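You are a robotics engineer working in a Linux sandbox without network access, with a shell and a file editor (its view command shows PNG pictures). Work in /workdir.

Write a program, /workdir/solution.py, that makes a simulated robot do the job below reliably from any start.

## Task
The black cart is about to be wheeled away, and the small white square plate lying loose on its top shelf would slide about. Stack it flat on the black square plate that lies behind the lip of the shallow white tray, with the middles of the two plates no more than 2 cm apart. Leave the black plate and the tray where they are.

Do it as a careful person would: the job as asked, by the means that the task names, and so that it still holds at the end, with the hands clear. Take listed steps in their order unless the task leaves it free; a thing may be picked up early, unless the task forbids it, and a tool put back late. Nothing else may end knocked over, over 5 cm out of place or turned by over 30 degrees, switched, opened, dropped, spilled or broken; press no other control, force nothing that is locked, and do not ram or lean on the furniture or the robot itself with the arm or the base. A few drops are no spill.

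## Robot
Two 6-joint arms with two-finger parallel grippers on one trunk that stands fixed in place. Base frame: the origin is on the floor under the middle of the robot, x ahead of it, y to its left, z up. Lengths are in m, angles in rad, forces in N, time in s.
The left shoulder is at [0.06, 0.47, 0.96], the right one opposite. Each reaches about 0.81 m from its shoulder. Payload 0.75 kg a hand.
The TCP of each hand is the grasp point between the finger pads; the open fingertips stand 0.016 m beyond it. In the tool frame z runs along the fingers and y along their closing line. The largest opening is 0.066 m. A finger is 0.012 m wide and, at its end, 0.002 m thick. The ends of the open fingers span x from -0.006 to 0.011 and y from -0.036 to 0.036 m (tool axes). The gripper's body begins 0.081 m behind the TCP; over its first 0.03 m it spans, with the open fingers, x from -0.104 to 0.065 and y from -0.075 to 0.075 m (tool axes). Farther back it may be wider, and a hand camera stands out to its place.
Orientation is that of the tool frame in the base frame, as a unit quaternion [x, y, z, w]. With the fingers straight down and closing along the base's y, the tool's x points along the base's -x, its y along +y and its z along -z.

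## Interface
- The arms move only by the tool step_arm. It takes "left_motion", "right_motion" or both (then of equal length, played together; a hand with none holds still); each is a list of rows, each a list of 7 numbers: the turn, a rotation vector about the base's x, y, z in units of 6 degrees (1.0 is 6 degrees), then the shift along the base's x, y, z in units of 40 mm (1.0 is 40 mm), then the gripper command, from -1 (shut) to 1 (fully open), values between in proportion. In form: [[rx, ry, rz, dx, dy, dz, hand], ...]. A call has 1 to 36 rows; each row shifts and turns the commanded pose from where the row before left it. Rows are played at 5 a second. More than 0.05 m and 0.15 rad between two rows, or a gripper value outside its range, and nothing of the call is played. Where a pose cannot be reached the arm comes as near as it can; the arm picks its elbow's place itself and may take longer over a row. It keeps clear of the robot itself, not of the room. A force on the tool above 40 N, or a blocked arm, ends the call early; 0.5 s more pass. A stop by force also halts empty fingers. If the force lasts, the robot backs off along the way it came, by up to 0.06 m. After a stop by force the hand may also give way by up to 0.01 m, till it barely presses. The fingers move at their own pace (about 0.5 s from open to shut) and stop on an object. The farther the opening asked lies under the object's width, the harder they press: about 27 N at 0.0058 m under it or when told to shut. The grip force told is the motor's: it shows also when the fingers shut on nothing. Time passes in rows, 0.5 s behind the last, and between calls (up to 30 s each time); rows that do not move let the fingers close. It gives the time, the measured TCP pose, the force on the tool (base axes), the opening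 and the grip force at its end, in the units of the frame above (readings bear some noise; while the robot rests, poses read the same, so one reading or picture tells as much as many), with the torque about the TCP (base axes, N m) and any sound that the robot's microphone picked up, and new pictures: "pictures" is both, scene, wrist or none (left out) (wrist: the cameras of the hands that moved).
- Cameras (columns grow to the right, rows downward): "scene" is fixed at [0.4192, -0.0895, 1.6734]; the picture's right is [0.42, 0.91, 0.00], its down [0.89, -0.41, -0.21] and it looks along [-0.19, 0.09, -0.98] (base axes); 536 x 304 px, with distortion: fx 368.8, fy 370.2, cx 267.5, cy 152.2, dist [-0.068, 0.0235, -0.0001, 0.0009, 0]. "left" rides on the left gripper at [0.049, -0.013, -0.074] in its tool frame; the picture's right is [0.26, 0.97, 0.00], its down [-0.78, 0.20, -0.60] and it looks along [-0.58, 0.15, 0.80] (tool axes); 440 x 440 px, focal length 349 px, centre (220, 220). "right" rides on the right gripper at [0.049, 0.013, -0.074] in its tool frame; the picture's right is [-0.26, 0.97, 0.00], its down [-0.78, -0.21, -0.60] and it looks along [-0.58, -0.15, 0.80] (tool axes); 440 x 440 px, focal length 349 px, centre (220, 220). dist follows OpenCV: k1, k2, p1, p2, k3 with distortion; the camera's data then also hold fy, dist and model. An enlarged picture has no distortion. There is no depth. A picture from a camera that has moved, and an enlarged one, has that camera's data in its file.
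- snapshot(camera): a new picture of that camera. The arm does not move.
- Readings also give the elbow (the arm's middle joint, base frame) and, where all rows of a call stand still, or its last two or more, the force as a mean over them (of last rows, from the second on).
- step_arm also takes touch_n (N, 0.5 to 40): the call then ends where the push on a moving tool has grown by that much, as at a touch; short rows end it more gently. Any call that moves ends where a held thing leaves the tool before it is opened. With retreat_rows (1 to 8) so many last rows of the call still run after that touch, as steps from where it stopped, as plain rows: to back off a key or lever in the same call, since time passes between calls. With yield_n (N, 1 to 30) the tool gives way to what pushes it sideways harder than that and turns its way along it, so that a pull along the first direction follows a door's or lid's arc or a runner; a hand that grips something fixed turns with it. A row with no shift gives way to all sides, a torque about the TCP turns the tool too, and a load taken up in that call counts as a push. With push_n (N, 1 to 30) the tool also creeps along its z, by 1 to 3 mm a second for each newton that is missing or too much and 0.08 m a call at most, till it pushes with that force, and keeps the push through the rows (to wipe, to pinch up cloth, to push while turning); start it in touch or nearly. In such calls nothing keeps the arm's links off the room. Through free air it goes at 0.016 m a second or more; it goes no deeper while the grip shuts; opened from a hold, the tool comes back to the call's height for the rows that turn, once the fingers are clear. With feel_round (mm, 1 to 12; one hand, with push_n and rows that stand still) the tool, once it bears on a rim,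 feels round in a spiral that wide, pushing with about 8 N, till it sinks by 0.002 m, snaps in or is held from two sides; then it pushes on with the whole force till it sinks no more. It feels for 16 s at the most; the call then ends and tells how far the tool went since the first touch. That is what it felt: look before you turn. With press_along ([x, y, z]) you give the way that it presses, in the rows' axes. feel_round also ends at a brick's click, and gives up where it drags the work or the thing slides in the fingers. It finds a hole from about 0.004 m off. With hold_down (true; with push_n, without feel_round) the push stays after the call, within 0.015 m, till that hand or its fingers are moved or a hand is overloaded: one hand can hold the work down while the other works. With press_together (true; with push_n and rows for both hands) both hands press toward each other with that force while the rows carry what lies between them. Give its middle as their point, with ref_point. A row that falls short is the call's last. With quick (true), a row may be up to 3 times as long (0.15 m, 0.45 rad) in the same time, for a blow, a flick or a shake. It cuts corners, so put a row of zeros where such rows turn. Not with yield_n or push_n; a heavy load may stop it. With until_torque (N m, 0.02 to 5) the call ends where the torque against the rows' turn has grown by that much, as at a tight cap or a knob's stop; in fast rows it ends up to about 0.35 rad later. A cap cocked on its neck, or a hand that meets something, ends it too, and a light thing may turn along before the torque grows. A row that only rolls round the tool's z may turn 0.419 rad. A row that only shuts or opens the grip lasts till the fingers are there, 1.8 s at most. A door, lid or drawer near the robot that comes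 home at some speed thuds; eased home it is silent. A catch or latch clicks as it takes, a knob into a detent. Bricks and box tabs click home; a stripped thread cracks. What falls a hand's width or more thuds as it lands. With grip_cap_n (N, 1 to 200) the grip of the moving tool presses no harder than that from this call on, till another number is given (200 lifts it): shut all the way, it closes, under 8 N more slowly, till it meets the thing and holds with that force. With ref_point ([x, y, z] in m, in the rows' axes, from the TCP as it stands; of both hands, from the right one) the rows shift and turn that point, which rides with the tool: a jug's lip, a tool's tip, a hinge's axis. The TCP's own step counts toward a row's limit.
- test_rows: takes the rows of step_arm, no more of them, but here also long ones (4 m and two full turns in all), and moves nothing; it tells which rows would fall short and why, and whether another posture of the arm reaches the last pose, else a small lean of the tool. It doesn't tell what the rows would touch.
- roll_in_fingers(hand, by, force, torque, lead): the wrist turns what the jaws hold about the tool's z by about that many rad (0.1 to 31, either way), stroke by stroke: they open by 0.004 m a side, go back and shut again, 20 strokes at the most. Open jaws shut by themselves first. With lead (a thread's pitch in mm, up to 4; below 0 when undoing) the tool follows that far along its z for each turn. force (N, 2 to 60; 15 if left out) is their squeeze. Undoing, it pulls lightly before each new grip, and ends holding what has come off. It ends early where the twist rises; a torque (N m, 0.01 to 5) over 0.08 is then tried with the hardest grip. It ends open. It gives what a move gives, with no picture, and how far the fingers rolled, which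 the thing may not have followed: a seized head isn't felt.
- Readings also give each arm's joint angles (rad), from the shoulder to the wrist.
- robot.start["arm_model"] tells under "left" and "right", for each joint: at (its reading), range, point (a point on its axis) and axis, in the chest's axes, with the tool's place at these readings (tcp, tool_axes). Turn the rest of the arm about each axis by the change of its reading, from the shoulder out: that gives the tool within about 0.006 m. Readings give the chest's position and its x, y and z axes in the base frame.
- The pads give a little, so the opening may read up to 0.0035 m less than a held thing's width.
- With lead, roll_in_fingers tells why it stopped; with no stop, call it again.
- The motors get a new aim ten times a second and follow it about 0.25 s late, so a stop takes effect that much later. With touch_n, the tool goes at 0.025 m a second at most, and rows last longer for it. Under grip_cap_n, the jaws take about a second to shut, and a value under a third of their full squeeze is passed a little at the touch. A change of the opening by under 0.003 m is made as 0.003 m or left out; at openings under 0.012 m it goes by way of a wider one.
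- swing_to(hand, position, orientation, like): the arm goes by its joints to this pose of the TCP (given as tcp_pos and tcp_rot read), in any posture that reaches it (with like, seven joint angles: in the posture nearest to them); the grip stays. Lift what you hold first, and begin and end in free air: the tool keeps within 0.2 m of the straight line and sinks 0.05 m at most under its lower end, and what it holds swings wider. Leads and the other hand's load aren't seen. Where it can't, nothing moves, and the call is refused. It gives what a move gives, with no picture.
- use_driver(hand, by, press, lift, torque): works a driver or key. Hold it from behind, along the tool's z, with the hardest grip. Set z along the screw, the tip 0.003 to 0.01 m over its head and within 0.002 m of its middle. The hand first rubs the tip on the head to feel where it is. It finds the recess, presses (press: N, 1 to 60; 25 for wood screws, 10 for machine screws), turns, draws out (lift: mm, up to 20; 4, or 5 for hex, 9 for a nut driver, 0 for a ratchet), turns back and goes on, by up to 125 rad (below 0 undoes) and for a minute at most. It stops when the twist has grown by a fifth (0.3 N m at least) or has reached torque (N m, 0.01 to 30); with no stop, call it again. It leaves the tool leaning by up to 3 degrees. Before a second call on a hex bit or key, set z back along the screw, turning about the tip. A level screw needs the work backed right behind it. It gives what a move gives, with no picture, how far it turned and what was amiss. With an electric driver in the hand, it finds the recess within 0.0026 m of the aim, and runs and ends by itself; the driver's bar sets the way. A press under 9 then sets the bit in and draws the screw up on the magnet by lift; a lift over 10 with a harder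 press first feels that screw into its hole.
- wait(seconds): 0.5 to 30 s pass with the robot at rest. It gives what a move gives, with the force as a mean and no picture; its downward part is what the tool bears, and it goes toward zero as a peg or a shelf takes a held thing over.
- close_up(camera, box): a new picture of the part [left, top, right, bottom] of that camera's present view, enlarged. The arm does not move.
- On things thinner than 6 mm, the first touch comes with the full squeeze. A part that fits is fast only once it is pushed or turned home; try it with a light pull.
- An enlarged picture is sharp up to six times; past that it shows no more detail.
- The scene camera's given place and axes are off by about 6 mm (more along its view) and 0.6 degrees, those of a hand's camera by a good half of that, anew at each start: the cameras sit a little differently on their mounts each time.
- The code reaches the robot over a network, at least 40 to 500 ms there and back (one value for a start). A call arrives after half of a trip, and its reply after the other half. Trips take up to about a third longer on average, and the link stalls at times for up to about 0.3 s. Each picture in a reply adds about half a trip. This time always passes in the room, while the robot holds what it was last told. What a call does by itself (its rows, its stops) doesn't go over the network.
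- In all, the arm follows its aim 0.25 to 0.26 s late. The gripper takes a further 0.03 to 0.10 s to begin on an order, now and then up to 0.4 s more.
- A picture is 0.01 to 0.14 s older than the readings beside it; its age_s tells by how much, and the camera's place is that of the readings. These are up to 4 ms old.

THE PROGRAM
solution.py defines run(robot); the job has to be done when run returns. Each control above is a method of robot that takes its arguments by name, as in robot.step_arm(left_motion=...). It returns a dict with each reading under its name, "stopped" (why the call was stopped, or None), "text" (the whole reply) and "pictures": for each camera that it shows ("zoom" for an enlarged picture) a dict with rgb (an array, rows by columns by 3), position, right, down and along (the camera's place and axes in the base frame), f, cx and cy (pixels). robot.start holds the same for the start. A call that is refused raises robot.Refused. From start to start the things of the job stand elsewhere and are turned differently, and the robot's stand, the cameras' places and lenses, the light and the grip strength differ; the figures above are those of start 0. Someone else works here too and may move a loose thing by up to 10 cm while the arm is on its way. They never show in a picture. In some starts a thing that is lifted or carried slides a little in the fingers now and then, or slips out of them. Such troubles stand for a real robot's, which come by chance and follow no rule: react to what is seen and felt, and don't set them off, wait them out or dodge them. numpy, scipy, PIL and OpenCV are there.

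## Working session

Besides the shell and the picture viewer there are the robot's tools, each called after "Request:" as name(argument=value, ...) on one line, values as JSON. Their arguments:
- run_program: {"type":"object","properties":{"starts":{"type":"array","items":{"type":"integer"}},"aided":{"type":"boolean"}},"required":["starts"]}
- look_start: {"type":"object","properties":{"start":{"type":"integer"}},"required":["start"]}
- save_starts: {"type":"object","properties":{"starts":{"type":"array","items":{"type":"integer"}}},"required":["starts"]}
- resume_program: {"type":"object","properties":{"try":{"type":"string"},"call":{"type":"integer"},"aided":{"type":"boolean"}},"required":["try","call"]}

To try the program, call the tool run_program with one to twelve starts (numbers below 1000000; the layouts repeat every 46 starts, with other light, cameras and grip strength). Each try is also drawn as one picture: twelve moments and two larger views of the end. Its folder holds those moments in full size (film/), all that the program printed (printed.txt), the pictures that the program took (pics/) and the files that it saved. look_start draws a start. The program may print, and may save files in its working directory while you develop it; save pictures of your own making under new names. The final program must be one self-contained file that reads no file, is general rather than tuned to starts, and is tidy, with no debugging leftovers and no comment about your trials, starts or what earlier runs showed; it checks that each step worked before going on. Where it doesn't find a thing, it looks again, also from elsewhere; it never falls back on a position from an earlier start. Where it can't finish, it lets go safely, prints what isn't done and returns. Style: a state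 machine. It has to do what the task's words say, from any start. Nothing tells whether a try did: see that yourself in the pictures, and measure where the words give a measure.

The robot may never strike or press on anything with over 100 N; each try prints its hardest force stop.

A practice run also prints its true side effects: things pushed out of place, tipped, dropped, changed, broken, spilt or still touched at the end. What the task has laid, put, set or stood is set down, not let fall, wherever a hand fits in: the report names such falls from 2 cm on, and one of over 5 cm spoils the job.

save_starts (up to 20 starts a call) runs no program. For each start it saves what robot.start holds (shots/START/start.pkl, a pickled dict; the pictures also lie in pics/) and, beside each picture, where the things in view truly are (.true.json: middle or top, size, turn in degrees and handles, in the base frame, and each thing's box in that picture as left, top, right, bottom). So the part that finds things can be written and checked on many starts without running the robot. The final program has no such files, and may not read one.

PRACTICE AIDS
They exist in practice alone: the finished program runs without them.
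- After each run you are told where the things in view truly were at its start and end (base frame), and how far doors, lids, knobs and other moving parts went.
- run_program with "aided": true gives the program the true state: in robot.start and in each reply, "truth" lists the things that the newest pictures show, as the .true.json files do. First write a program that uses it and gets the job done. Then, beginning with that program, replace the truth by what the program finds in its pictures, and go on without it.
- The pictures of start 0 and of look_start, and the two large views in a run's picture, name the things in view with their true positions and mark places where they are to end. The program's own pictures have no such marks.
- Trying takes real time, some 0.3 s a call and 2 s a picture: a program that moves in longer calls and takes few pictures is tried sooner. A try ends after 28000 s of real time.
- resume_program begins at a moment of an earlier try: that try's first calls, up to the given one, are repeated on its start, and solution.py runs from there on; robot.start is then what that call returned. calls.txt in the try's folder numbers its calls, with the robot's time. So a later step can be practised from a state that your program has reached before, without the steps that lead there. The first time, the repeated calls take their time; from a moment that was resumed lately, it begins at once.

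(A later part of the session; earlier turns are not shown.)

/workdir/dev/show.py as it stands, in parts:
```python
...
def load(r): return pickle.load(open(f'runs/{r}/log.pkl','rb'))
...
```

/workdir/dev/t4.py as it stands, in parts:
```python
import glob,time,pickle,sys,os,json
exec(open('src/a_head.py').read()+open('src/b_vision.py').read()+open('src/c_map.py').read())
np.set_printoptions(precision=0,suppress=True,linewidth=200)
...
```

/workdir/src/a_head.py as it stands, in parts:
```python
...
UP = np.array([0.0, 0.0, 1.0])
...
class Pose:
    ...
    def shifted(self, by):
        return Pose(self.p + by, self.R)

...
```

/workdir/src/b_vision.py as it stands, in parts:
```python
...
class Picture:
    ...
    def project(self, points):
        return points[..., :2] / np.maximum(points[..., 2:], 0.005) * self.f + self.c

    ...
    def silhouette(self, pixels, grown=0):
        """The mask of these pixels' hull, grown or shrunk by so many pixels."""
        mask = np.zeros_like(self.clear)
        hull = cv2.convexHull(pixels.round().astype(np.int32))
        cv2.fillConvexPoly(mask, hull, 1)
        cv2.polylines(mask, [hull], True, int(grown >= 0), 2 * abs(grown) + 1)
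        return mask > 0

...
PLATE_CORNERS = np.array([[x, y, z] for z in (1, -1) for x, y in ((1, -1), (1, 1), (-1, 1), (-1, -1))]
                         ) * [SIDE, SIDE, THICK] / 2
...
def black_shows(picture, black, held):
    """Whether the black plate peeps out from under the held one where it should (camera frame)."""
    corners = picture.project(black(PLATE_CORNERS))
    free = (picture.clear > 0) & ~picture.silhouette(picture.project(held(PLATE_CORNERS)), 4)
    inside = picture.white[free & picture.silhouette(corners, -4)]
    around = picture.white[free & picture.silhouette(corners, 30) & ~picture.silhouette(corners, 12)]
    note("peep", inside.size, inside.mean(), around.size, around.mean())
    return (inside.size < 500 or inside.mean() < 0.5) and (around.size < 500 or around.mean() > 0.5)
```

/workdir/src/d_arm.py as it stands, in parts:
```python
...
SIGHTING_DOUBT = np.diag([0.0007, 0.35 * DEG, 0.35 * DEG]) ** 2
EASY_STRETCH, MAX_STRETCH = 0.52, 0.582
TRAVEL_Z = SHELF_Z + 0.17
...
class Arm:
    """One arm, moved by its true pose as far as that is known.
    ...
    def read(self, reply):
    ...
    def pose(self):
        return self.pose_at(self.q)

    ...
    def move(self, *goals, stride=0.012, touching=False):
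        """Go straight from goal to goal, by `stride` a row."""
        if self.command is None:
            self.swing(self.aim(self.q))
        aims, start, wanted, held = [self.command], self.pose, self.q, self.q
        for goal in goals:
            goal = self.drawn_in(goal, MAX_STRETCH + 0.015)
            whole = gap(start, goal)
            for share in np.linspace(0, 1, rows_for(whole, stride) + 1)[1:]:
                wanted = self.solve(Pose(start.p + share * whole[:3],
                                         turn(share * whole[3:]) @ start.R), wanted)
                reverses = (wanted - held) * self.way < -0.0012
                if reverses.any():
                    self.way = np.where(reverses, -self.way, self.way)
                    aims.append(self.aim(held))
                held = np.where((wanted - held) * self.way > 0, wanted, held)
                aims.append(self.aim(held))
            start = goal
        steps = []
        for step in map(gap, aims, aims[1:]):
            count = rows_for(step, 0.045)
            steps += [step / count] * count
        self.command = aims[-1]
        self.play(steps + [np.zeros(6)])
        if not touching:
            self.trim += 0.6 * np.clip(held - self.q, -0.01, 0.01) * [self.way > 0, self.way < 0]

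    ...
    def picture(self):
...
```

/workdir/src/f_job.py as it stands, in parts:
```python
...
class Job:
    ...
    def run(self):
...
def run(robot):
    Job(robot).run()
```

```bash
cd /workdir && cat src/e_plan.py src/f_job.py; cat dev/build.sh dev/tail.py; ls dev
```

```text
# ---------------------------------------------------------------- planning

LEANS = np.array([-15, 0, 10, 20, 26, 32, 36, 40, 45]) * DEG
SETBACKS = (0.0, 0.008, 0.015)
SKEWS = np.array([0, -10, 10, -18, 18]) * DEG
TIP_GAP = 0.0007
LOWEST_BODY = SHELF_Z + RIM_HIGH + 0.01
FINGER_ROOM = 1e-3 * np.array(list(itertools.product(
    [-1.5, 8.25], [-39, -36, -33, 33, 36, 39], [16])))

# `grasp` is the tool's pose in the plate's frame. `plate` and `goal` are that
# frame before and after the move, and `stacks` tells whether this ends the job.
Plan = namedtuple("Plan", "effort arm grasp plate goal stacks")
NO_PLAN = Plan(np.inf, None, None, None, None, False)


def easiest(plans):
    return min(plans, key=lambda plan: plan.effort, default=NO_PLAN)


def grasp_pose(lean, setback):
    """A grasp with the tips just over the plate's underside, `setback` behind its middle."""
    axes = hand_axes(0, lean)
    tips = FINGER[:2] @ axes.T
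    return Pose([-setback - tips[:, 0].mean(), 0, TIP_GAP - THICK / 2 - tips[:, 2].min()], axes)


def raised(plate, grasp, height):
    return plate @ grasp.shifted(height * UP)


def viewpoint(plate, grasp, height):
    """A pose above the grasp, set back so that the plate stays in the hand camera's view."""
    lean = np.arcsin(grasp.R[0, 2])
    return plate @ grasp.shifted([-height * np.tan(20 * DEG + 0.6 * lean), 0, height])


def approach_side(arm, plate):
    return arm.hand, round(plate.yaw / (np.pi / 4))


def facings(arm, plate, skews=(0,)):
    """The plate's frames that face away from the shoulder, also skewed, each with its effort."""
    outward = np.arctan2(*(plate.p - arm.shoulder)[1::-1])
    for quarter, skew in itertools.product(range(4), skews):
        frame = plate @ Pose.level(0, 0, 0, quarter * np.pi / 2 + skew)
        aside = abs(wrap(frame.yaw - outward, 2 * np.pi))
        if aside < 90 * DEG:
            yield frame, 0.2 * aside ** 2 + (skew / (20 * DEG)) ** 2


def pose_effort(arm, pose):
    """Near full stretch, friction reads as a force that stops the arm; a low housing meets the rim."""
    stretch, headroom = arm.stretch(pose), pose(BODY)[:, 2].min() - LOWEST_BODY
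    if stretch > MAX_STRETCH or headroom < 0:
        return np.inf
    return (max(stretch - EASY_STRETCH, 0) / 0.035) ** 3 + 2 * np.exp(-headroom / 0.012)


def plan_transfer(arm, layout, plate, goal, stacks, misses):
    """The easiest way for this arm to take the plate to the goal in one grip."""
    starts = [(frame, effort + 3 * misses[approach_side(arm, frame)])
              for frame, effort in facings(arm, plate)]
    ends = list(facings(arm, goal, SKEWS if stacks else (0,)))
    plans = []
    for lean, setback in itertools.product(LEANS, SETBACKS):
        grasp = grasp_pose(lean, setback)
        awkward = 0.3 * abs(lean) + (setback / 0.016) ** 2
        puts = [(end, effort + pose_effort(arm, end @ grasp)) for end, effort in ends]
        for start, pick in starts:
            room = (start @ grasp)(FINGER_ROOM)
            in_the_way = max((layout.ground(room) - room[:, 2]).max(), 0)
            pick += awkward + pose_effort(arm, start @ grasp) + in_the_way / 0.002
            plans += [Plan(pick + put + 0.3 * abs(wrap(end.yaw - start.yaw, 2 * np.pi)),
                           arm, grasp, start, end, stacks) for end, put in puts]
    return easiest(plans)


def plan_job(arms, stackers, layout, plate, misses):
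    """The next move: onto the stack by one of `stackers`, or first turned on the shelf.

    A hand leans only along a side of the plate. So a far plate comes within
    reach of one arm once the other has turned a side towards it.
    """
    top = layout.black.shifted(THICK * UP)

    def stack_from(spot):
        return easiest(plan_transfer(arm, layout, spot, top, True, misses) for arm in stackers)

    best = stack_from(plate)
    extra_grip = 2.5
    for share, yaw in itertools.product((0, 0.12, 0.24), np.arange(0, 90, 15) * DEG):
        spot = Pose.level(*(plate.p + share * (layout.tray.p - plate.p))[:2], WHITE_Z, yaw)
        if best.effort > extra_grip and layout.clear_of_tray(spot, 0.015):
            first = easiest(plan_transfer(arm, layout, plate, spot, False, misses) for arm in arms)
            effort = first.effort + extra_grip + stack_from(spot).effort
            best = easiest([best, first._replace(effort=effort)])
    return best


# --------------------------------------------------------------------- job

WORKSPACE = (0.55, -0.05), (0.4, 0.7)
CARRY_Z = SHELF_Z + TRAY_HIGH + 0.019
MAX_SURVEYS, MAX_STOPS = 12, 10

State = enum.Enum("State", "SURVEY PLAN SIGHT_GOAL SIGHT_PLATE DESCEND GRIP LIFT "
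                           "CARRY LOWER RELEASE RECOVER GIVE_UP END")


class Job:
    """The state machine. Each state has a method of its name that returns the next state."""

    def __init__(self, robot):
        self.robot = robot
        self.arms = [Arm(robot, hand) for hand in SIGN]
        self.layout = self.white = None
        self.black_is_free = self.white_is_level = False
        self.arm = self.grasp = self.origin = self.goal = None
        self.stacks = False
        self.sighted, self.misses = set(), Counter()
        self.surveys = self.stops = self.returns = 0
        self.trouble = None

    def run(self):
        state = State.SURVEY
        while state is not State.END:
            note(state.name)
            try:
                state = getattr(self, state.name.lower())()
            except (Interrupted, self.robot.Refused) as stop:
                note("stop", stop)
                self.trouble = f"a move was stopped ({stop})"
                state = State.RECOVER

    def setback(self, trouble, state=State.SURVEY):
        note("SETBACK", trouble)
        self.trouble = trouble
        return state

    # Looking at the whole shelf

    def views(self):
        """Pictures of the shelf with their camera's name: from above first, then from the hands."""
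        for spot in PARKING:
            for arm in sorted(self.arms, key=lambda arm: arm is not self.arm):
                arm.park(spot)
            yield "scene", Picture(self.robot.snapshot(camera="scene")["pictures"]["scene"])
        for arm, inward in itertools.product(self.arms, (40, 15, 60)):
            heading = -SIGN[arm.hand] * inward * DEG
            place = arm.shoulder + turn(heading * UP) @ [0.4, 0, 0.11]
            self.travel(arm, Pose(place, hand_axes(heading, -10 * DEG)))
            yield arm.hand, arm.picture()

    def scene_close_up(self, picture, tray):
        around = tray.p + list(itertools.product([-0.12, 0.12], [-0.12, 0.12], [0]))
        pixels = np.clip(picture.project(picture.pose.inv(around)), 0, picture.grey.shape[::-1])
        box = np.r_[pixels.min(axis=0), pixels.max(axis=0)].astype(int).tolist()
        return Picture(self.robot.close_up(camera="scene", box=box)["pictures"]["zoom"])

    def read_tray(self, camera, picture, shelf):
        """Update the layout if the picture shows the tray. Returns a close view of it, or None."""
        tray = shelf.find_tray(np.arange(-90, 90, 4) * DEG)
        note("tray", camera, tray.score)
        if tray.score < 0.55:
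            return None
        if camera == "scene":
            picture = self.scene_close_up(picture, tray.pose)
        shelf = ShelfMap(picture, tray.pose.p, (0.14, 0.14), 0.0015)
        tray = shelf.find_tray(tray.pose.yaw + np.arange(-4, 5) * DEG).pose
        black = shelf.find_black(tray)
        self.bare_black = shelf.bare_black(tray)
        note("black", black.score, self.bare_black)
        self.black_is_free = black.score > 0.65 and self.bare_black > 0.85
        if self.black_is_free:
            self.layout = Layout(tray, black.pose)
        elif self.layout:
            before = self.layout.tray
            tray = Pose.level(*tray.p, before.yaw + wrap(tray.yaw - before.yaw, np.pi))
            self.layout = Layout(tray, tray @ before.inv @ self.layout.black)
        return picture if self.layout else None

    def survey(self):
        self.surveys += 1
        self.sighted.clear()
        shelves, tray_view = [], None
        for camera, picture in self.views():
            shelves.append(ShelfMap(picture, *WORKSPACE, 0.003))
            tray_view = self.read_tray(camera, picture, shelves[-1]) or tray_view
            if tray_view is None:
                continue
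            match = max((shelf.find_white(self.layout.tray) for shelf in shelves),
                        key=lambda match: match.score)
            note("white", match.score)
            white = match.pose if match.score > 0.7 else find_white_on_tray(tray_view, self.layout.tray)
            if white is None:
                if self.bare_black < 0.15:
                    return State.END
                continue
            self.white = self.layout.settle(white)
            self.white_is_level = self.layout.clear_of_tray(white, 0.006)
            note("white at", 1e3 * (self.white.p - self.layout.black.p), self.white.tilt / DEG, self.white_is_level)
            if self.bare_black < 0.35 and self.layout.is_stacked(self.white):
                return State.END
            return State.PLAN if self.surveys < MAX_SURVEYS else State.GIVE_UP
        return self.setback("the tray or a plate is nowhere to be seen", State.GIVE_UP)

    def plan(self):
        stackers = [arm for arm in self.arms if self.black_is_free or arm.mark]
        plan = plan_job(self.arms, stackers, self.layout, self.white, self.misses)
        if np.isinf(plan.effort):
            return self.setback("a plate is out of reach", State.GIVE_UP)
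        _, self.arm, self.grasp, self.white, self.goal, self.stacks = plan
        note("plan", plan.effort, self.arm.hand, self.stacks, "lean", 180 - self.grasp.tilt / DEG, "back", -1e3 * self.grasp(TIP)[0], self.white.yaw / DEG, self.goal.yaw / DEG, self.arm.stretch(self.white @ self.grasp), self.arm.stretch(self.goal @ self.grasp))
        if self.stacks and (self.arm, "black") not in self.sighted:
            return State.SIGHT_GOAL
        return State.DESCEND if (self.arm, "white") in self.sighted else State.SIGHT_PLATE

    # Looking from the hand

    def travel(self, arm, pose):
        """Bring the empty hand to a pose over the shelf, with the other one out of its way."""
        for other in self.arms:
            if other is not arm:
                other.park()
        if flat_distance(arm.pose.p, pose.p) > 0.25 or arm.pose.p[2] > TRAVEL_Z:
            ends = [end.shifted(max(TRAVEL_Z - end.p[2], 0) * UP) for end in (arm.pose, pose)]
            arm.move(*(arm.drawn_in(end, EASY_STRETCH + 0.02) for end in ends), stride=0.04)
        arm.move(pose, stride=0.025)

    def sight_goal(self):
        """Fix the black plate's place while the hand is still empty and hides nothing."""
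        arm, black = self.arm, self.layout.black.squared_to(self.goal)
        skew = Pose.level(0, 0, 0, self.goal.yaw - black.yaw)
        if self.white_is_level or not arm.mark:
            for height in (0.056, 0.025):
                self.travel(arm, viewpoint(black @ skew, self.grasp, height))
                black = arm.sight(black, level=True, dark=True)
                if black is None:
                    self.misses[approach_side(arm, self.white)] += 0.5
                    return self.setback("the hand camera does not find the black plate")
            arm.remember(black)
            arm.move(viewpoint(black @ skew, self.grasp, 0.056))
            shift = black.p - self.layout.black.p
            self.layout, self.white = self.layout.shifted(shift), self.white.shifted(shift)
        self.sighted.add((arm, "black"))
        return State.PLAN

    def sight_plate(self):
        self.travel(self.arm, viewpoint(self.white, self.grasp, 0.06))
        white = self.arm.sight(self.white, self.white_is_level)
        if white is None:
            self.misses[approach_side(self.arm, self.white)] += 0.1
            return self.setback("the hand camera does not find the white plate")
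        if not self.sighted or not self.white_is_level:
            self.layout = self.layout.shifted((white.p - self.white.p) * [1, 1, 0])
        self.white = white
        self.sighted.add((self.arm, "white"))
        return State.PLAN

    # Picking up

    def offset_from(self, plate):
        """How the fingertips stand off their grasp of a plate posed so: shift and turn in its axes."""
        target, pose = plate @ self.grasp, self.arm.pose
        return (pose(TIP) - target(TIP)) @ plate.R, gap(target, pose)[3:] @ plate.R

    def descend(self):
        """Line the fingers up just above the plate, then lower them on both sides of it."""
        arm = self.arm
        if np.linalg.norm(self.offset_from(self.white)[1]) > 15 * DEG or arm.pose.p[2] > TRAVEL_Z:
            self.travel(arm, viewpoint(self.white, self.grasp, 0.06))
        arm.move(viewpoint(self.white, self.grasp, 0.022))
        for _ in range(14):
            white = arm.sight(self.white, self.white_is_level)
            if white is None:
                break
            self.white = white
            (along, across, height), twist = self.offset_from(white)
            note("servo", 1e3 * np.array([along, across, height]), twist / DEG)
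            lined_up = (abs(along) < 0.004 and abs(across) < 0.0014
                        and (np.abs(twist) < np.array([1, 3, 2]) * DEG).all())
            straddles = height < THICK - 0.0015 and abs(across) < 0.0035 and abs(along) < 0.008
            if straddles and height < 0.001:
                return State.GRIP
            if straddles:
                arm.move(arm.pose.shifted(-(height + 0.001) * UP), stride=0.002, touching=True)
            elif lined_up and height < 0.016:
                arm.move(raised(white, self.grasp, -0.0005), stride=0.004, touching=True)
            elif height < THICK + 0.002:
                arm.move(arm.pose.shifted(0.012 * UP), stride=0.005)
            else:
                arm.move(raised(white, self.grasp, 0.012), stride=0.005)
        self.misses[approach_side(arm, self.white)] += 1
        return self.setback("the fingers do not get down beside the white plate")

    def grip(self):
        self.arm.set_grip(SHUT)
        note("width", self.arm.width)
        if not self.arm.holding:
            self.arm.set_grip(OPEN)
            self.misses[approach_side(self.arm, self.white)] += 0.5
            return self.setback("the fingers close on nothing")
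        self.origin = self.white
        self.grasp = self.white.inv @ self.arm.pose
        if self.stacks:
            black = self.layout.black
            self.goal = self.arm.recall().squared_to(black) @ black.inv @ self.goal
        return State.LIFT

    def check_grasp(self):
        """See how the plate sits in the fingers now. Returns the picture."""
        arm, picture = self.arm, self.arm.picture()
        if not arm.holding:
            raise Interrupted("the white plate left the fingers")
        finder, expected = PlateFinder(picture), arm.mount.inv @ self.grasp.inv
        for spread in ([8, 4, 4, 3, 8, 3], [22, 4, 12, 4, 35, 4]):
            fit = finder.find(expected, spread)
            note("grasp", fit.score, gap(Pose([0, 0, 0]), expected.inv @ fit.pose) / np.repeat([.001, DEG], 3))
            if fit.score > 0.72:
                self.grasp = (arm.mount @ fit.pose).inv
                break
        return picture

    def holding_at(self, plate):
        """The tool's pose that holds the plate so, or as nearly level as the housing allows.

        A plate that droops then pivots flat in the fingers as it is set down.
        """
        pose = plate @ self.grasp
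        upright = Pose(TIP, turn([0, DEG * np.sign(self.grasp.R[0, 2]), 0])) @ Pose(-TIP)
        for _ in range(45):
            if pose(BODY)[:, 2].min() > LOWEST_BODY - 0.004:
                break
            pose = pose @ upright
        return pose

    def carried_over(self, plate):
        return self.holding_at(Pose.level(*plate.p[:2], CARRY_Z, plate.yaw))

    def lift(self):
        self.arm.move(self.carried_over(self.arm.pose @ self.grasp.inv), stride=0.007)
        self.check_grasp()
        return State.CARRY

    # Putting down

    def carry(self):
        arm = self.arm
        arm.move(self.carried_over(arm.pose @ self.grasp.inv), self.carried_over(self.goal), stride=0.015)
        picture = self.check_grasp()
        black = arm.camera.inv @ self.goal.shifted(-THICK * UP)
        if self.stacks and self.returns < 2 and not black_shows(picture, black, arm.mount.inv @ self.grasp.inv):
            self.returns += 1
            self.goal, self.stacks = self.origin, False
            return self.setback("the black plate has been moved", State.CARRY)
        return State.LOWER

    def lower(self):
        """Go down until the hand stays behind its aim, so that the plate is borne."""
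        for height in (0.008, -0.003, -0.006, -0.009, -0.012):
            self.arm.move(self.holding_at(self.goal).shifted(height * UP), stride=0.004, touching=height < 0)
            reached = self.offset_from(self.goal)[0][2]
            note("lower", height, 1e3 * self.offset_from(self.goal)[0], self.offset_from(self.goal)[1] / DEG)
            if height + 0.002 < reached < 0.003:
                break
        if reached > 0.012:
            raise Interrupted("the white plate does not come down")
        return State.RELEASE

    def release(self):
        self.arm.move(self.arm.pose, touching=True)
        self.arm.set_grip(OPEN)
        if self.arm.width < OPENING - 0.002:
            self.arm.set_grip(OPEN)
        note("released", 1e3 * self.offset_from(self.goal)[0])
        self.trouble = "the white plate does not stay on the black one"
        return State.SURVEY

    # Trouble

    def recover(self):
        self.stops += 1
        if self.stops > MAX_STOPS:
            return State.GIVE_UP
        return State.LIFT if self.arm and self.arm.holding else State.SURVEY

    def give_up(self):
        for arm in sorted(self.arms, key=lambda arm: arm is not self.arm):
            for action in (self.let_go, Arm.park):
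                try:
                    action(arm)
                except (Interrupted, self.robot.Refused) as stop:
                    print(f"The {arm.hand} arm was stopped: {stop}")
        print(f"Not done: the white plate is not stacked on the black one, as {self.trouble}.")
        return State.END

    def let_go(self, arm):
        """Set a held plate down on whatever lies under it."""
        if arm.holding:
            plate = arm.pose @ self.grasp.inv
            resting = self.layout.settle(Pose.level(*plate.p, plate.yaw))
            try:
                arm.move(self.holding_at(resting).shifted(-0.003 * UP), stride=0.004, touching=True)
            finally:
                arm.set_grip(OPEN)


def run(robot):
    Job(robot).run()
cd /workdir
if [ "$1" = final ]; then cat src/[a-z]_*.py | grep -v '^ *note(' > solution.py; else cat src/[a-z]_*.py dev/tail.py $1 > solution.py; fi
python3 -m py_compile solution.py && rm -rf __pycache__


# ---- development logging
import pickle, traceback
np.set_printoptions(precision=1, suppress=True, linewidth=250)
_LOG = []
_OUT = open("out.txt", "w")
def note(*a):
    print(len(_LOG), *[("%.3f" % x if isinstance(x, (float, np.floating)) else x) for x in a], file=_OUT, flush=True)
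class _Spy:
    def __init__(s, r):
        s._r = r; s.start = r.start
    def __getattr__(s, n):
        f = getattr(s._r, n)
        if n == "Refused": return f
        def g(**k):
            o = f(**k); _LOG.append((n, k, o))
            if o.get("stopped"): note("STOPPED", o["stopped"]); print("STOPPED", len(_LOG), o["stopped"][:150])
            return o
        return g
_run = run
def run(robot):
    try: _run(_Spy(robot))
    except Exception:
        note(traceback.format_exc()); print(traceback.format_exc()[-400:])
    finally: pickle.dump((robot.start, _LOG), open("log.pkl", "wb"))
an1.py
an2.py
an3.py
an4.py
build.sh
calls.py
explib.py
fm.py
fm0.npy
fm2.pkl
fm2.py
kin.py
lst.py
mkset.py
old_vision.py
sc0.png
sc1.png
sc2.png
set.pkl
show.py
sum.py
sweep.py
t.py
t2.pkl
t2.py
t3.py
t4.py
t5.py
t6.py
t7.py
t8.py
tail.py
w.png
x_rim.py
```

```bash
cd /workdir && cat dev/show.py dev/sum.py dev/calls.py; ls runs | tail -14; cat runs/011_start4/out.txt | head -60; python3 dev/show.py 440 011_start4:23
```

```text
import sys,pickle,numpy as np,cv2
def load(r): return pickle.load(open(f'runs/{r}/log.pkl','rb'))
def sheet(items,cols=5,size=300,out='dev/w.png'):
    ims=[]
    for lab,rgb in items:
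        s=size/max(rgb.shape[:2]);im=cv2.resize(np.ascontiguousarray(rgb[...,::-1]),None,fx=s,fy=s,interpolation=cv2.INTER_AREA)
        c=np.zeros((size,size,3),np.uint8);c[:im.shape[0],:im.shape[1]]=im;cv2.putText(c,str(lab),(3,15),0,.5,(0,0,255),2);ims.append(c)
    while len(ims)%cols:ims.append(ims[0]*0)
    cv2.imwrite(out,np.vstack([np.hstack(ims[i:i+cols]) for i in range(0,len(ims),cols)]))
if __name__=='__main__':
    items=[];size=int(sys.argv[1])
    for a in sys.argv[2:]:
        r,_,sel=a.partition(':');st,log=load(r)
        ok=lambda i: not sel or any(int(s.split('-')[0])<=i<=int(s.split('-')[-1]) for s in sel.split(','))
        items+=[(f"{r.split('start')[1]}:{i}",p['rgb']) for i,(n,k,o) in enumerate(log,1) if ok(i) for p in (o.get('pictures') or {}).values()]
    sheet(items,cols=min(len(items),1500//size),size=size)
import sys,glob,pickle,re,numpy as np
np.set_printoptions(precision=0,suppress=True)
for d in sorted(sum((glob.glob(f'runs/{a}_*') for a in sys.argv[1:]),[]),key=lambda d:(d[:8],int(d.split('start')[1]))):
    st,log=pickle.load(open(d+'/log.pkl','rb'));t=open(d+'/out.txt').read()
    F=max(np.linalg.norm(o[h+'_contact_force']) for _,_,o in log for h in('left','right') if h+'_contact_force' in o)
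    c=lambda w:len(re.findall(r'^\d+ '+w,t,re.M));g=lambda p:[float(x) for x in re.findall(p,t)] or [np.nan]
    plans=re.findall(r'plan \S+ (\w)\w+ \w+ lean (\d+)\S+ back -?(\d+)\S+ (-?\d+)\S+ (-?\d+)\S+ (\S+) \S+\n\d+ DESCEND',t)
    print(d[5:].replace('start',''),'F%.0f'%F,'surv',c('SURVEY'),'servo',c('servo'),'sight %.2f'%min(g(r'sight \w+ (\S+)')),'grasp %.2f'%min(g(r'grasp (\d\S+)')),'peep %.2f %.2f'%(max(g(r'peep \d+ (\S+)')),min(g(r'peep \d+ \S+ \d+ (\S+)'))),'bare %.2f'%g(r'black \d\S+ (\S+)')[-1],(re.findall(r'white at (\[.*\])',t) or [''])[-1],[' '.join(p) for p in plans],re.findall(r'^(\d+ (?:SETBACK|stop|implaus|Trace).{0,70})',t,re.M)[:5])
import sys,pickle,numpy as np
st,log=pickle.load(open(f'runs/{sys.argv[1]}/log.pkl','rb'))
a,b=map(int,sys.argv[2:4]) if len(sys.argv)>2 else (0,999)
for i,(n,k,o) in enumerate(log,1):
    if not a<=i<=b:continue
    h='left' if 'left_motion' in k or 'left' in k.values() else 'right'
    tr=[(t['centre'],t['yaw'],t['tilt']) for t in o.get('truth') or [] if 'specimen' in t['name']] if o.get('pictures') else ''
    print(i,n,o.get('clock'),*([o.get(h+'_tcp_pos'),o.get(h+'_contact_force'),o.get(h+'_width'),o.get(h+'_gripper_force')] if h+'_width' in o else []),tr)
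009_start9
010_start22
011_start0
011_start1
011_start13
011_start21
011_start23
011_start33
011_start37
011_start4
011_start42
011_start5
011_start7
011_start8
0 SURVEY
3 tray scene 0.800
4 black 0.810 1.003
4 white 0.828
4 white at [-59.5 150.5  -4. ] 0.000 True
4 PLAN
4 plan 4.128 right True lean 40.000 back 8.000 87.000 82.000 0.556 0.520
4 SIGHT_GOAL
7 sight True 0.940 [17.3 -1.8  2.7  0.8  0.2 -0.6] 0.993
9 sight True 0.961 [ 0.1 -0.6  0.4  0.1  0.   0.1] 0.993
10 PLAN
10 plan 5.322 right True lean 40.000 back 8.000 87.000 82.000 0.565 0.533
10 SIGHT_PLATE
12 sight False 0.990 [ 1.7 -1.6  1.2 -0.1 -0.   2.9] 0.993
12 PLAN
12 plan 6.187 right True lean 40.000 back 15.000 90.150 82.000 0.567 0.530
12 DESCEND
14 sight False 0.985 [0.4 0.5 0.5 0.1 0.2 0. ] 0.993
14 servo [-22.6   0.4  21. ] [-0.1 -0.1 -0.1]
16 sight False 0.988 [ 0.3  0.  -0.4  0.   0.   0.1] 0.993
16 servo [ 0.1  0.1 12.2] [-0.3  0.1  0.2]
18 sight False 0.930 [0.1 0.6 0.1 0.1 0.  0.1] 0.993
18 servo [-0.2  1.7  0.4] [0.4 0.1 0.1]
18 GRIP
19 width 0.059
19 LIFT
21 grasp 0.832 [-0.4 -0.3  0.1 -0.1  0.  -1.3]
21 CARRY
23 grasp 0.832 [ 0.2 -0.1 -0.1  0.1 -0.1  0.2]
23 peep 12221 0.021 6938 0.431
23 SETBACK the black plate has been moved
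23 CARRY
25 grasp 0.833 [-0.2  0.1  0.1 -0.1  0.1 -0.2]
25 LOWER
26 lower 0.008 [-1.4  1.4  3. ] [ 0.4  0.4 -0.2]
27 lower -0.003 [0.4 0.4 0.3] [ 0.1 -0.3  0.1]
27 RELEASE
29 released [0.3 0.5 0.2]
29 SURVEY
33 tray scene 0.803
34 black 0.819 0.993
34 white 0.801
34 white at [-59.5 149.   -4. ] 0.000 True
34 PLAN
34 plan 5.617 right True lean 40.000 back 8.000 93.000 82.000 0.567 0.521
34 SIGHT_GOAL
37 sight True 0.931 [15.7 -5.1 -1.5 -0.2 -0.1  0.3] 0.993
39 sight True 0.961 [ 0.4 -0.8  0.6  0.1 -0.   0. ] 0.993
40 PLAN
40 plan 6.242 right True lean 40.000 back 15.000 3.000 2.000 0.570 0.496
40 SIGHT_PLATE
43 sight False 0.992 [ 3.4 -3.3 -0.9 -0.5  0.9 -2.9] 0.993
43 PLAN
43 plan 6.852 right True lean 40.000 back 15.000 90.014 82.000 0.571 0.530
43 DESCEND
46 sight False 0.987 [-1.4 -0.4 -2.2 -0.5 -0.1 -0.2] 0.993
46 servo [-22.5  -3.   22.5] [-0.2 -0.2  0.3]
48 sight False 0.987 [-0.1  0.3 -0.2  0.   0.   0. ] 0.993
48 servo [-0.9 -0.3 11.8] [-0.2  0.  -0.2]
50 sight False 0.936 [-0.   0.1 -0.1  0.   0.   0.2] 0.993
```

View /workdir/dev/w.png

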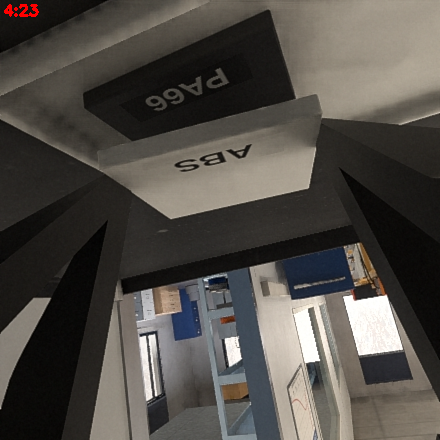

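```bash
cd /workdir && cat dev/t5.py; cat dev/t8.py | head -50; cat dev/mkset.py | head -40; grep -h peep runs/011_*/out.txt
```

```text
import glob,time,pickle,sys,os,json,types
exec(''.join(open(f).read() for f in sorted(glob.glob('src/[a-e]_*.py'))))
for i in range(43):
    st=pickle.load(open(f'shots/{i}/start.pkl','rb'));th=json.load(open(f'shots/{i}/pics/000_scene.true.json'))['things']
    r=types.SimpleNamespace(start=st);arms=[Arm(r,h) for h in SIGN]
    w,b,t=[Pose.level(*t['centre'],t['yaw']*DEG) for t in th[:3]]
    for k in range(3):
        t0=time.time();p=plan_job(arms,arms,Layout(t,b),w,Counter())
        if np.isinf(p.effort):print(i,w.p,'none');break
        if p.effort>.9 or k:print(i,w.p[:2].round(3),'%.2f %s lean %.0f back %.0f head %.0f %.0f  d %.3f %.3f'%(p.effort,p.arm.hand,180-p.grasp.tilt/DEG,-1e3*p.grasp(TIP)[0],p.plate.yaw/DEG,p.goal.yaw/DEG,p.arm.stretch(p.plate@p.grasp),p.arm.stretch(p.goal@p.grasp)),'%.2fs'%(time.time()-t0),p.stacks)
        if p.stacks:break
        w=p.goal
exec(open('dev/t6.py').read().split('def one')[0])
items=[]
for d,p,R in pickle.load(open('runs/010_start22/rim.pkl','rb')):
    cam=Pose(p,R);pic=Picture(d)
    im=cv2.resize(np.clip((pic.rgb.astype(float)-10)*2.5,0,255).astype(np.uint8),None,fx=2,fy=2)
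    for z,c in((0,(255,0,0)),(.025,(0,255,0)),(.05,(0,0,255))):
        for t in np.arange(-.6,.18,.02):
            q=cam.inv(np.array([-.093,t,z]))
            if q[2]>.02:cv2.circle(im,tuple((2*pic.project(q)).round().astype(int).tolist()),3,c,-1)
    items.append(('',im));print(cam.p)
sheet(items,cols=3,size=500)
# data set of wrist views with reference camera poses (joint offsets fitted to the truth)
import glob,time,pickle,sys,types
exec(open('src/a_head.py').read()+open('dev/old_vision.py').read()+open('src/d_arm.py').read())
np.set_printoptions(precision=2,suppress=True,linewidth=200)
D=[]
for r in sorted(glob.glob('runs/00[689]*')):
    log=pickle.load(open(r+'/log.pkl','rb'));n=int(r.split('start')[1])
    if '006' in r:
        st=pickle.load(open(f'shots/{n}/start.pkl','rb'));log=[(t,{},o) for t,_,_,_,o in log]
    else: st,log=log
    for h in SIGN:
        arm=Arm(types.SimpleNamespace(start=st),h);V=[];cur={}
        for t in [t for _,_,o in log if 'scene' in o['pictures'] for t in o['truth'] if t['name']=='plastic specimen'][:2]:cur[int(t['centre'][2]==.857)]=t
        for i,(_,k,o) in enumerate(log,1):
            if h+'_width' in o:arm.read(o)
            if h in o['pictures']:
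                for t in o['truth']:
                    if t['name']=='plastic specimen':cur[int(t['centre'][2]==.857 and flat_distance(t['centre'],cur[1]['centre'])<.008)]=t
                V.append(dict(run=r[5:],i=i,h=h,q=arm.q.copy(),width=arm.width,data=o['pictures'][h],truth=dict(cur)))
        op=[v for v in V if v['width']>.065]
        if len(op)<5:continue
        mt,qual=locate_camera(h,[(Picture(v['data']),v['width']) for v in op[:4]]);F=[]
        for v in op:
            for k,t in v['truth'].items():
                if t['centre'][2]>.858 or flat_distance(t['centre'],arm.pose_at(v['q']).p)>.09 or (k and v['truth'][0]['centre'][2]>.854):continue
                pic=Picture(v['data']);pic.hide_fingers(mt,.066);P=Pose.level(*t['centre'],t['yaw']*DEG)
                f=spot_plate(pic,arm.pose_at(v['q'])@mt,P,bool(k),.06)
                if f:F.append((v['q'],f.pose,P))
        if len(F)<3:continue
        err=lambda x:np.array([gap(P,arm.pose_at(q+x*DEG)@mt@f)/[.001,.001,.001,DEG,DEG,DEG] for q,f,P in F])
        x=least_squares(lambda x:(err(x)/[1,1,1,.2,.2,.2]).ravel(),np.zeros(6),loss='cauchy').x
        print(r,h,len(F),x,np.abs(err(x)).max(0))
        for v in V:
            v['mount']=(mt.p,mt.R);T=arm.pose_at(v['q']+x*DEG);v['tool']=(T.p,T.R)
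            if v['width']>.05 and min(flat_distance(t['centre'],T.p) for t in v['truth'].values())<.1 and T.p[2]<.98:D.append(v)
pickle.dump(D,open('dev/set.pkl','wb'));print(len(D))
23 peep 10272 0.040 3216 0.673
25 peep 1409 0.000 6496 1.000
24 peep 10687 0.005 7614 0.984
51 peep 16848 0.056 3800 0.942
23 peep 4156 0.000 3429 0.982
48 peep 13653 0.106 6291 0.824
48 peep 16488 0.009 6419 0.989
23 peep 12221 0.021 6938 0.431
55 peep 12750 0.019 6765 0.443
23 peep 2755 0.000 4329 0.980
25 peep 3380 0.001 2741 0.994
23 peep 12752 0.032 6852 0.796
50 peep 18796 0.047 6031 0.931
```

```bash
cd /workdir && nproc && cat > dev/replay.py <<'EOF'
import glob,sys,pickle,types
from multiprocessing import Pool
exec(''.join(open(f).read() for f in sorted(glob.glob('src/[a-z]_*.py'))))
def note(*a): pass
class Fake:
    class Refused(Exception): pass
    def __init__(s,d):
        s.start,s.log=pickle.load(open(d+'/log.pkl','rb'));s.i=0
    def __getattr__(s,n):
        def f(**k):
            m,_,o=s.log[s.i];s.i+=1
            assert m==n,(m,n,s.i)
            return o
        return f
_b=black_shows
def one(d):
    global black_shows
    def black_shows(picture,black,held):
        corners = picture.project(black(PLATE_CORNERS))
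        free = (picture.clear > 0) & ~picture.silhouette(picture.project(held(PLATE_CORNERS)), 4)
        inside = picture.grey[free & picture.silhouette(corners, -4)]
        around = picture.grey[free & picture.silhouette(corners, 30) & ~picture.silhouette(corners, 12)]
        print(d,inside.size,around.size,np.percentile(inside,[50,75,90]).round(),np.percentile(around,[25,50,75]).round(),'%.2f'%(inside.mean()/around.mean()))
        return _b(picture,black,held)
    try: run(Fake(d))
    except Exception as e: print(d,repr(e))
with Pool(4) as p: p.map(one,sorted(glob.glob('runs/011_*')))
EOF
python3 dev/replay.py
```

```text
2
runs/011_start1 1409 6496 [20. 22. 24.] [131. 138. 142.] 0.15
runs/011_start33 13653 6291 [19. 29. 71.] [ 78.  98. 109.] 0.32
runs/011_start5 3380 2741 [21. 26. 43.] [110. 115. 128.] 0.21
runs/011_start13 10687 7614 [15. 21. 24.] [ 84. 100. 107.] 0.18
runs/011_start37 16488 6419 [20. 27. 31.] [ 98. 114. 120.] 0.21
runs/011_start7 12752 6852 [18. 23. 26.] [ 78.  87. 125.] 0.22
runs/011_start21 16848 3800 [25. 31. 38.] [ 99. 117. 132.] 0.27
runs/011_start4 12221 6938 [19. 23. 44.] [ 73.  84. 111.] 0.27
runs/011_start4 12750 6765 [18. 22. 38.] [ 71.  80. 107.] 0.26
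runs/011_start0 10272 3216 [28. 34. 67.] [ 94. 110. 142.] 0.30
runs/011_start23 4156 3429 [24. 28. 54.] [115. 128. 142.] 0.22
runs/011_start42 2755 4329 [20. 22. 24.] [ 85.  93. 129.] 0.19
runs/011_start8 18796 6031 [27. 35. 41.] [109. 129. 139.] 0.27
```

```bash
cd /workdir && python3 - <<'EOF'
import re
def sub(f,a,b):
    s=open(f).read();assert s.count(a)==1,(f,a,s.count(a));open(f,'w').write(s.replace(a,b))
sub('src/b_vision.py','''    inside = picture.white[free & picture.silhouette(corners, -4)]
    around = picture.white[free & picture.silhouette(corners, 30) & ~picture.silhouette(corners, 12)]
    note("peep", inside.size, inside.mean(), around.size, around.mean())
    return (inside.size < 500 or inside.mean() < 0.5) and (around.size < 500 or around.mean() > 0.5)''',
'''    inside = picture.grey[free & picture.silhouette(corners, -4)]
    around = picture.grey[free & picture.silhouette(corners, 30) & ~picture.silhouette(corners, 12)]
    note("peep", inside.size, inside.mean() / around.mean(), around.size, around.mean())
    return min(inside.size, around.size) < 500 or inside.mean() < 0.6 * around.mean()''')
sub('src/f_job.py','''        self.black_is_free = self.white_is_level = False
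''','''        self.bare_black = 1.0
        self.black_is_free = self.white_is_level = False
''')
sub('src/f_job.py','''        self.arm.move(self.arm.pose, touching=True)
''','''        """Take the weight off the fingertips first, or they drag what they rest on as they open."""
        self.arm.move(self.arm.pose.shifted(0.001 * UP), touching=True)
''')
EOF
python3 - <<'EOF'
import glob,pickle,types
exec(''.join(open(f).read() for f in sorted(glob.glob('/workdir/src/[a-e]_*.py'))))
st=pickle.load(open('/workdir/shots/0/start.pkl','rb'))
a=Arm(types.SimpleNamespace(start=st),'left')
print(a.pivots.round(3),a.axes.round(2),a.tool.p)
w=a.tool([0,0,-.2]);print(w,np.linalg.norm(a.pivots[2]-a.pivots[1]),np.linalg.norm(w-a.pivots[2]))
print(st['arm_model']['left']['range'])
EOF
```

```text
[[0.06  0.47  0.912]
 [0.06  0.47  0.96 ]
 [0.131 0.344 1.23 ]
 [0.229 0.171 1.246]
 [0.278 0.084 1.254]
 [0.277 0.085 1.149]] [[ 0.    0.   -1.  ]
 [ 0.87  0.49  0.  ]
 [ 0.87  0.49  0.  ]
 [-0.49  0.87 -0.08]
 [ 0.87  0.49 -0.  ]
 [ 0.01 -0.01  1.  ]] [0.2766 0.0861 1.0543]
[0.27791974 0.08391976 1.25428376] 0.30583699906976597 0.2999498208712671
[[-3.05433, 3.05433], [-1.81514, 1.22173], [0.0, 0.0], [0.03491, 3.10669], [-3.05433, 3.05433], [-1.8326, 2.19911], [-3.05433, 3.05433]]
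```

```bash
cd /workdir && sed -i 's/EASY_STRETCH, MAX_STRETCH = 0.52, 0.582/EASY_STRETCH, MAX_STRETCH = 0.52, 0.598/; s/self.drawn_in(goal, MAX_STRETCH + 0.015)/self.drawn_in(goal, MAX_STRETCH)/' src/d_arm.py && python3 dev/t5.py | head -50 && sh dev/build.sh
```

```text
4 [0.511 0.02 ] 6.22 right lean 40 back 15 head 90 82  d 0.567 0.528 0.41s True
7 [0.4   0.104] 2.27 left lean 36 back 8 head -90 -78  d 0.418 0.541 0.02s True
8 [0.564 0.02 ] 14.70 left lean 40 back 15 head 0 -45  d 0.575 0.542 0.41s False
8 [0.566 0.002] 3.73 right lean 40 back 8 head 45 12  d 0.551 0.527 0.30s True
10 [0.376 0.07 ] 1.13 right lean 32 back 0 head 90 92  d 0.538 0.478 0.02s True
13 [0.522 0.02 ] 7.96 right lean 40 back 15 head 90 2  d 0.576 0.503 0.41s True
15 [ 0.513 -0.03 ] 2.33 right lean 36 back 8 head 0 2  d 0.549 0.481 0.02s True
16 [0.481 0.02 ] 3.12 right lean 36 back 8 head 90 92  d 0.557 0.533 0.41s True
19 [0.366 0.07 ] 1.03 right lean 32 back 0 head 90 92  d 0.532 0.470 0.02s True
21 [0.533 0.07 ] 8.34 left lean 32 back 8 head 0 -45  d 0.539 0.533 0.41s False
21 [0.538 0.034] 3.99 right lean 40 back 8 head 45 12  d 0.554 0.535 0.17s True
25 [0.493 0.02 ] 4.25 right lean 40 back 8 head 90 92  d 0.558 0.538 0.40s True
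26 [0.439 0.02 ] 1.30 right lean 32 back 0 head 90 92  d 0.541 0.504 0.02s True
33 [0.569 0.07 ] 14.11 left lean 36 back 8 head 0 -45  d 0.554 0.547 0.41s False
33 [0.574 0.034] 7.91 right lean 40 back 15 head 45 20  d 0.572 0.548 0.17s True
36 [0.4   0.047] 1.11 right lean 32 back 0 head 90 92  d 0.535 0.485 0.02s True
37 [0.503 0.07 ] 6.22 left lean 26 back 8 head 0 -45  d 0.535 0.533 0.41s False
37 [0.508 0.034] 2.48 right lean 36 back 8 head 45 12  d 0.547 0.525 0.01s True
38 [0.508 0.07 ] 6.53 left lean 26 back 8 head 0 -45  d 0.538 0.536 0.41s False
38 [0.513 0.034] 2.69 right lean 36 back 8 head 45 12  d 0.550 0.529 0.17s True
39 [0.473 0.02 ] 2.57 right lean 36 back 8 head 90 92  d 0.551 0.525 0.42s True
```

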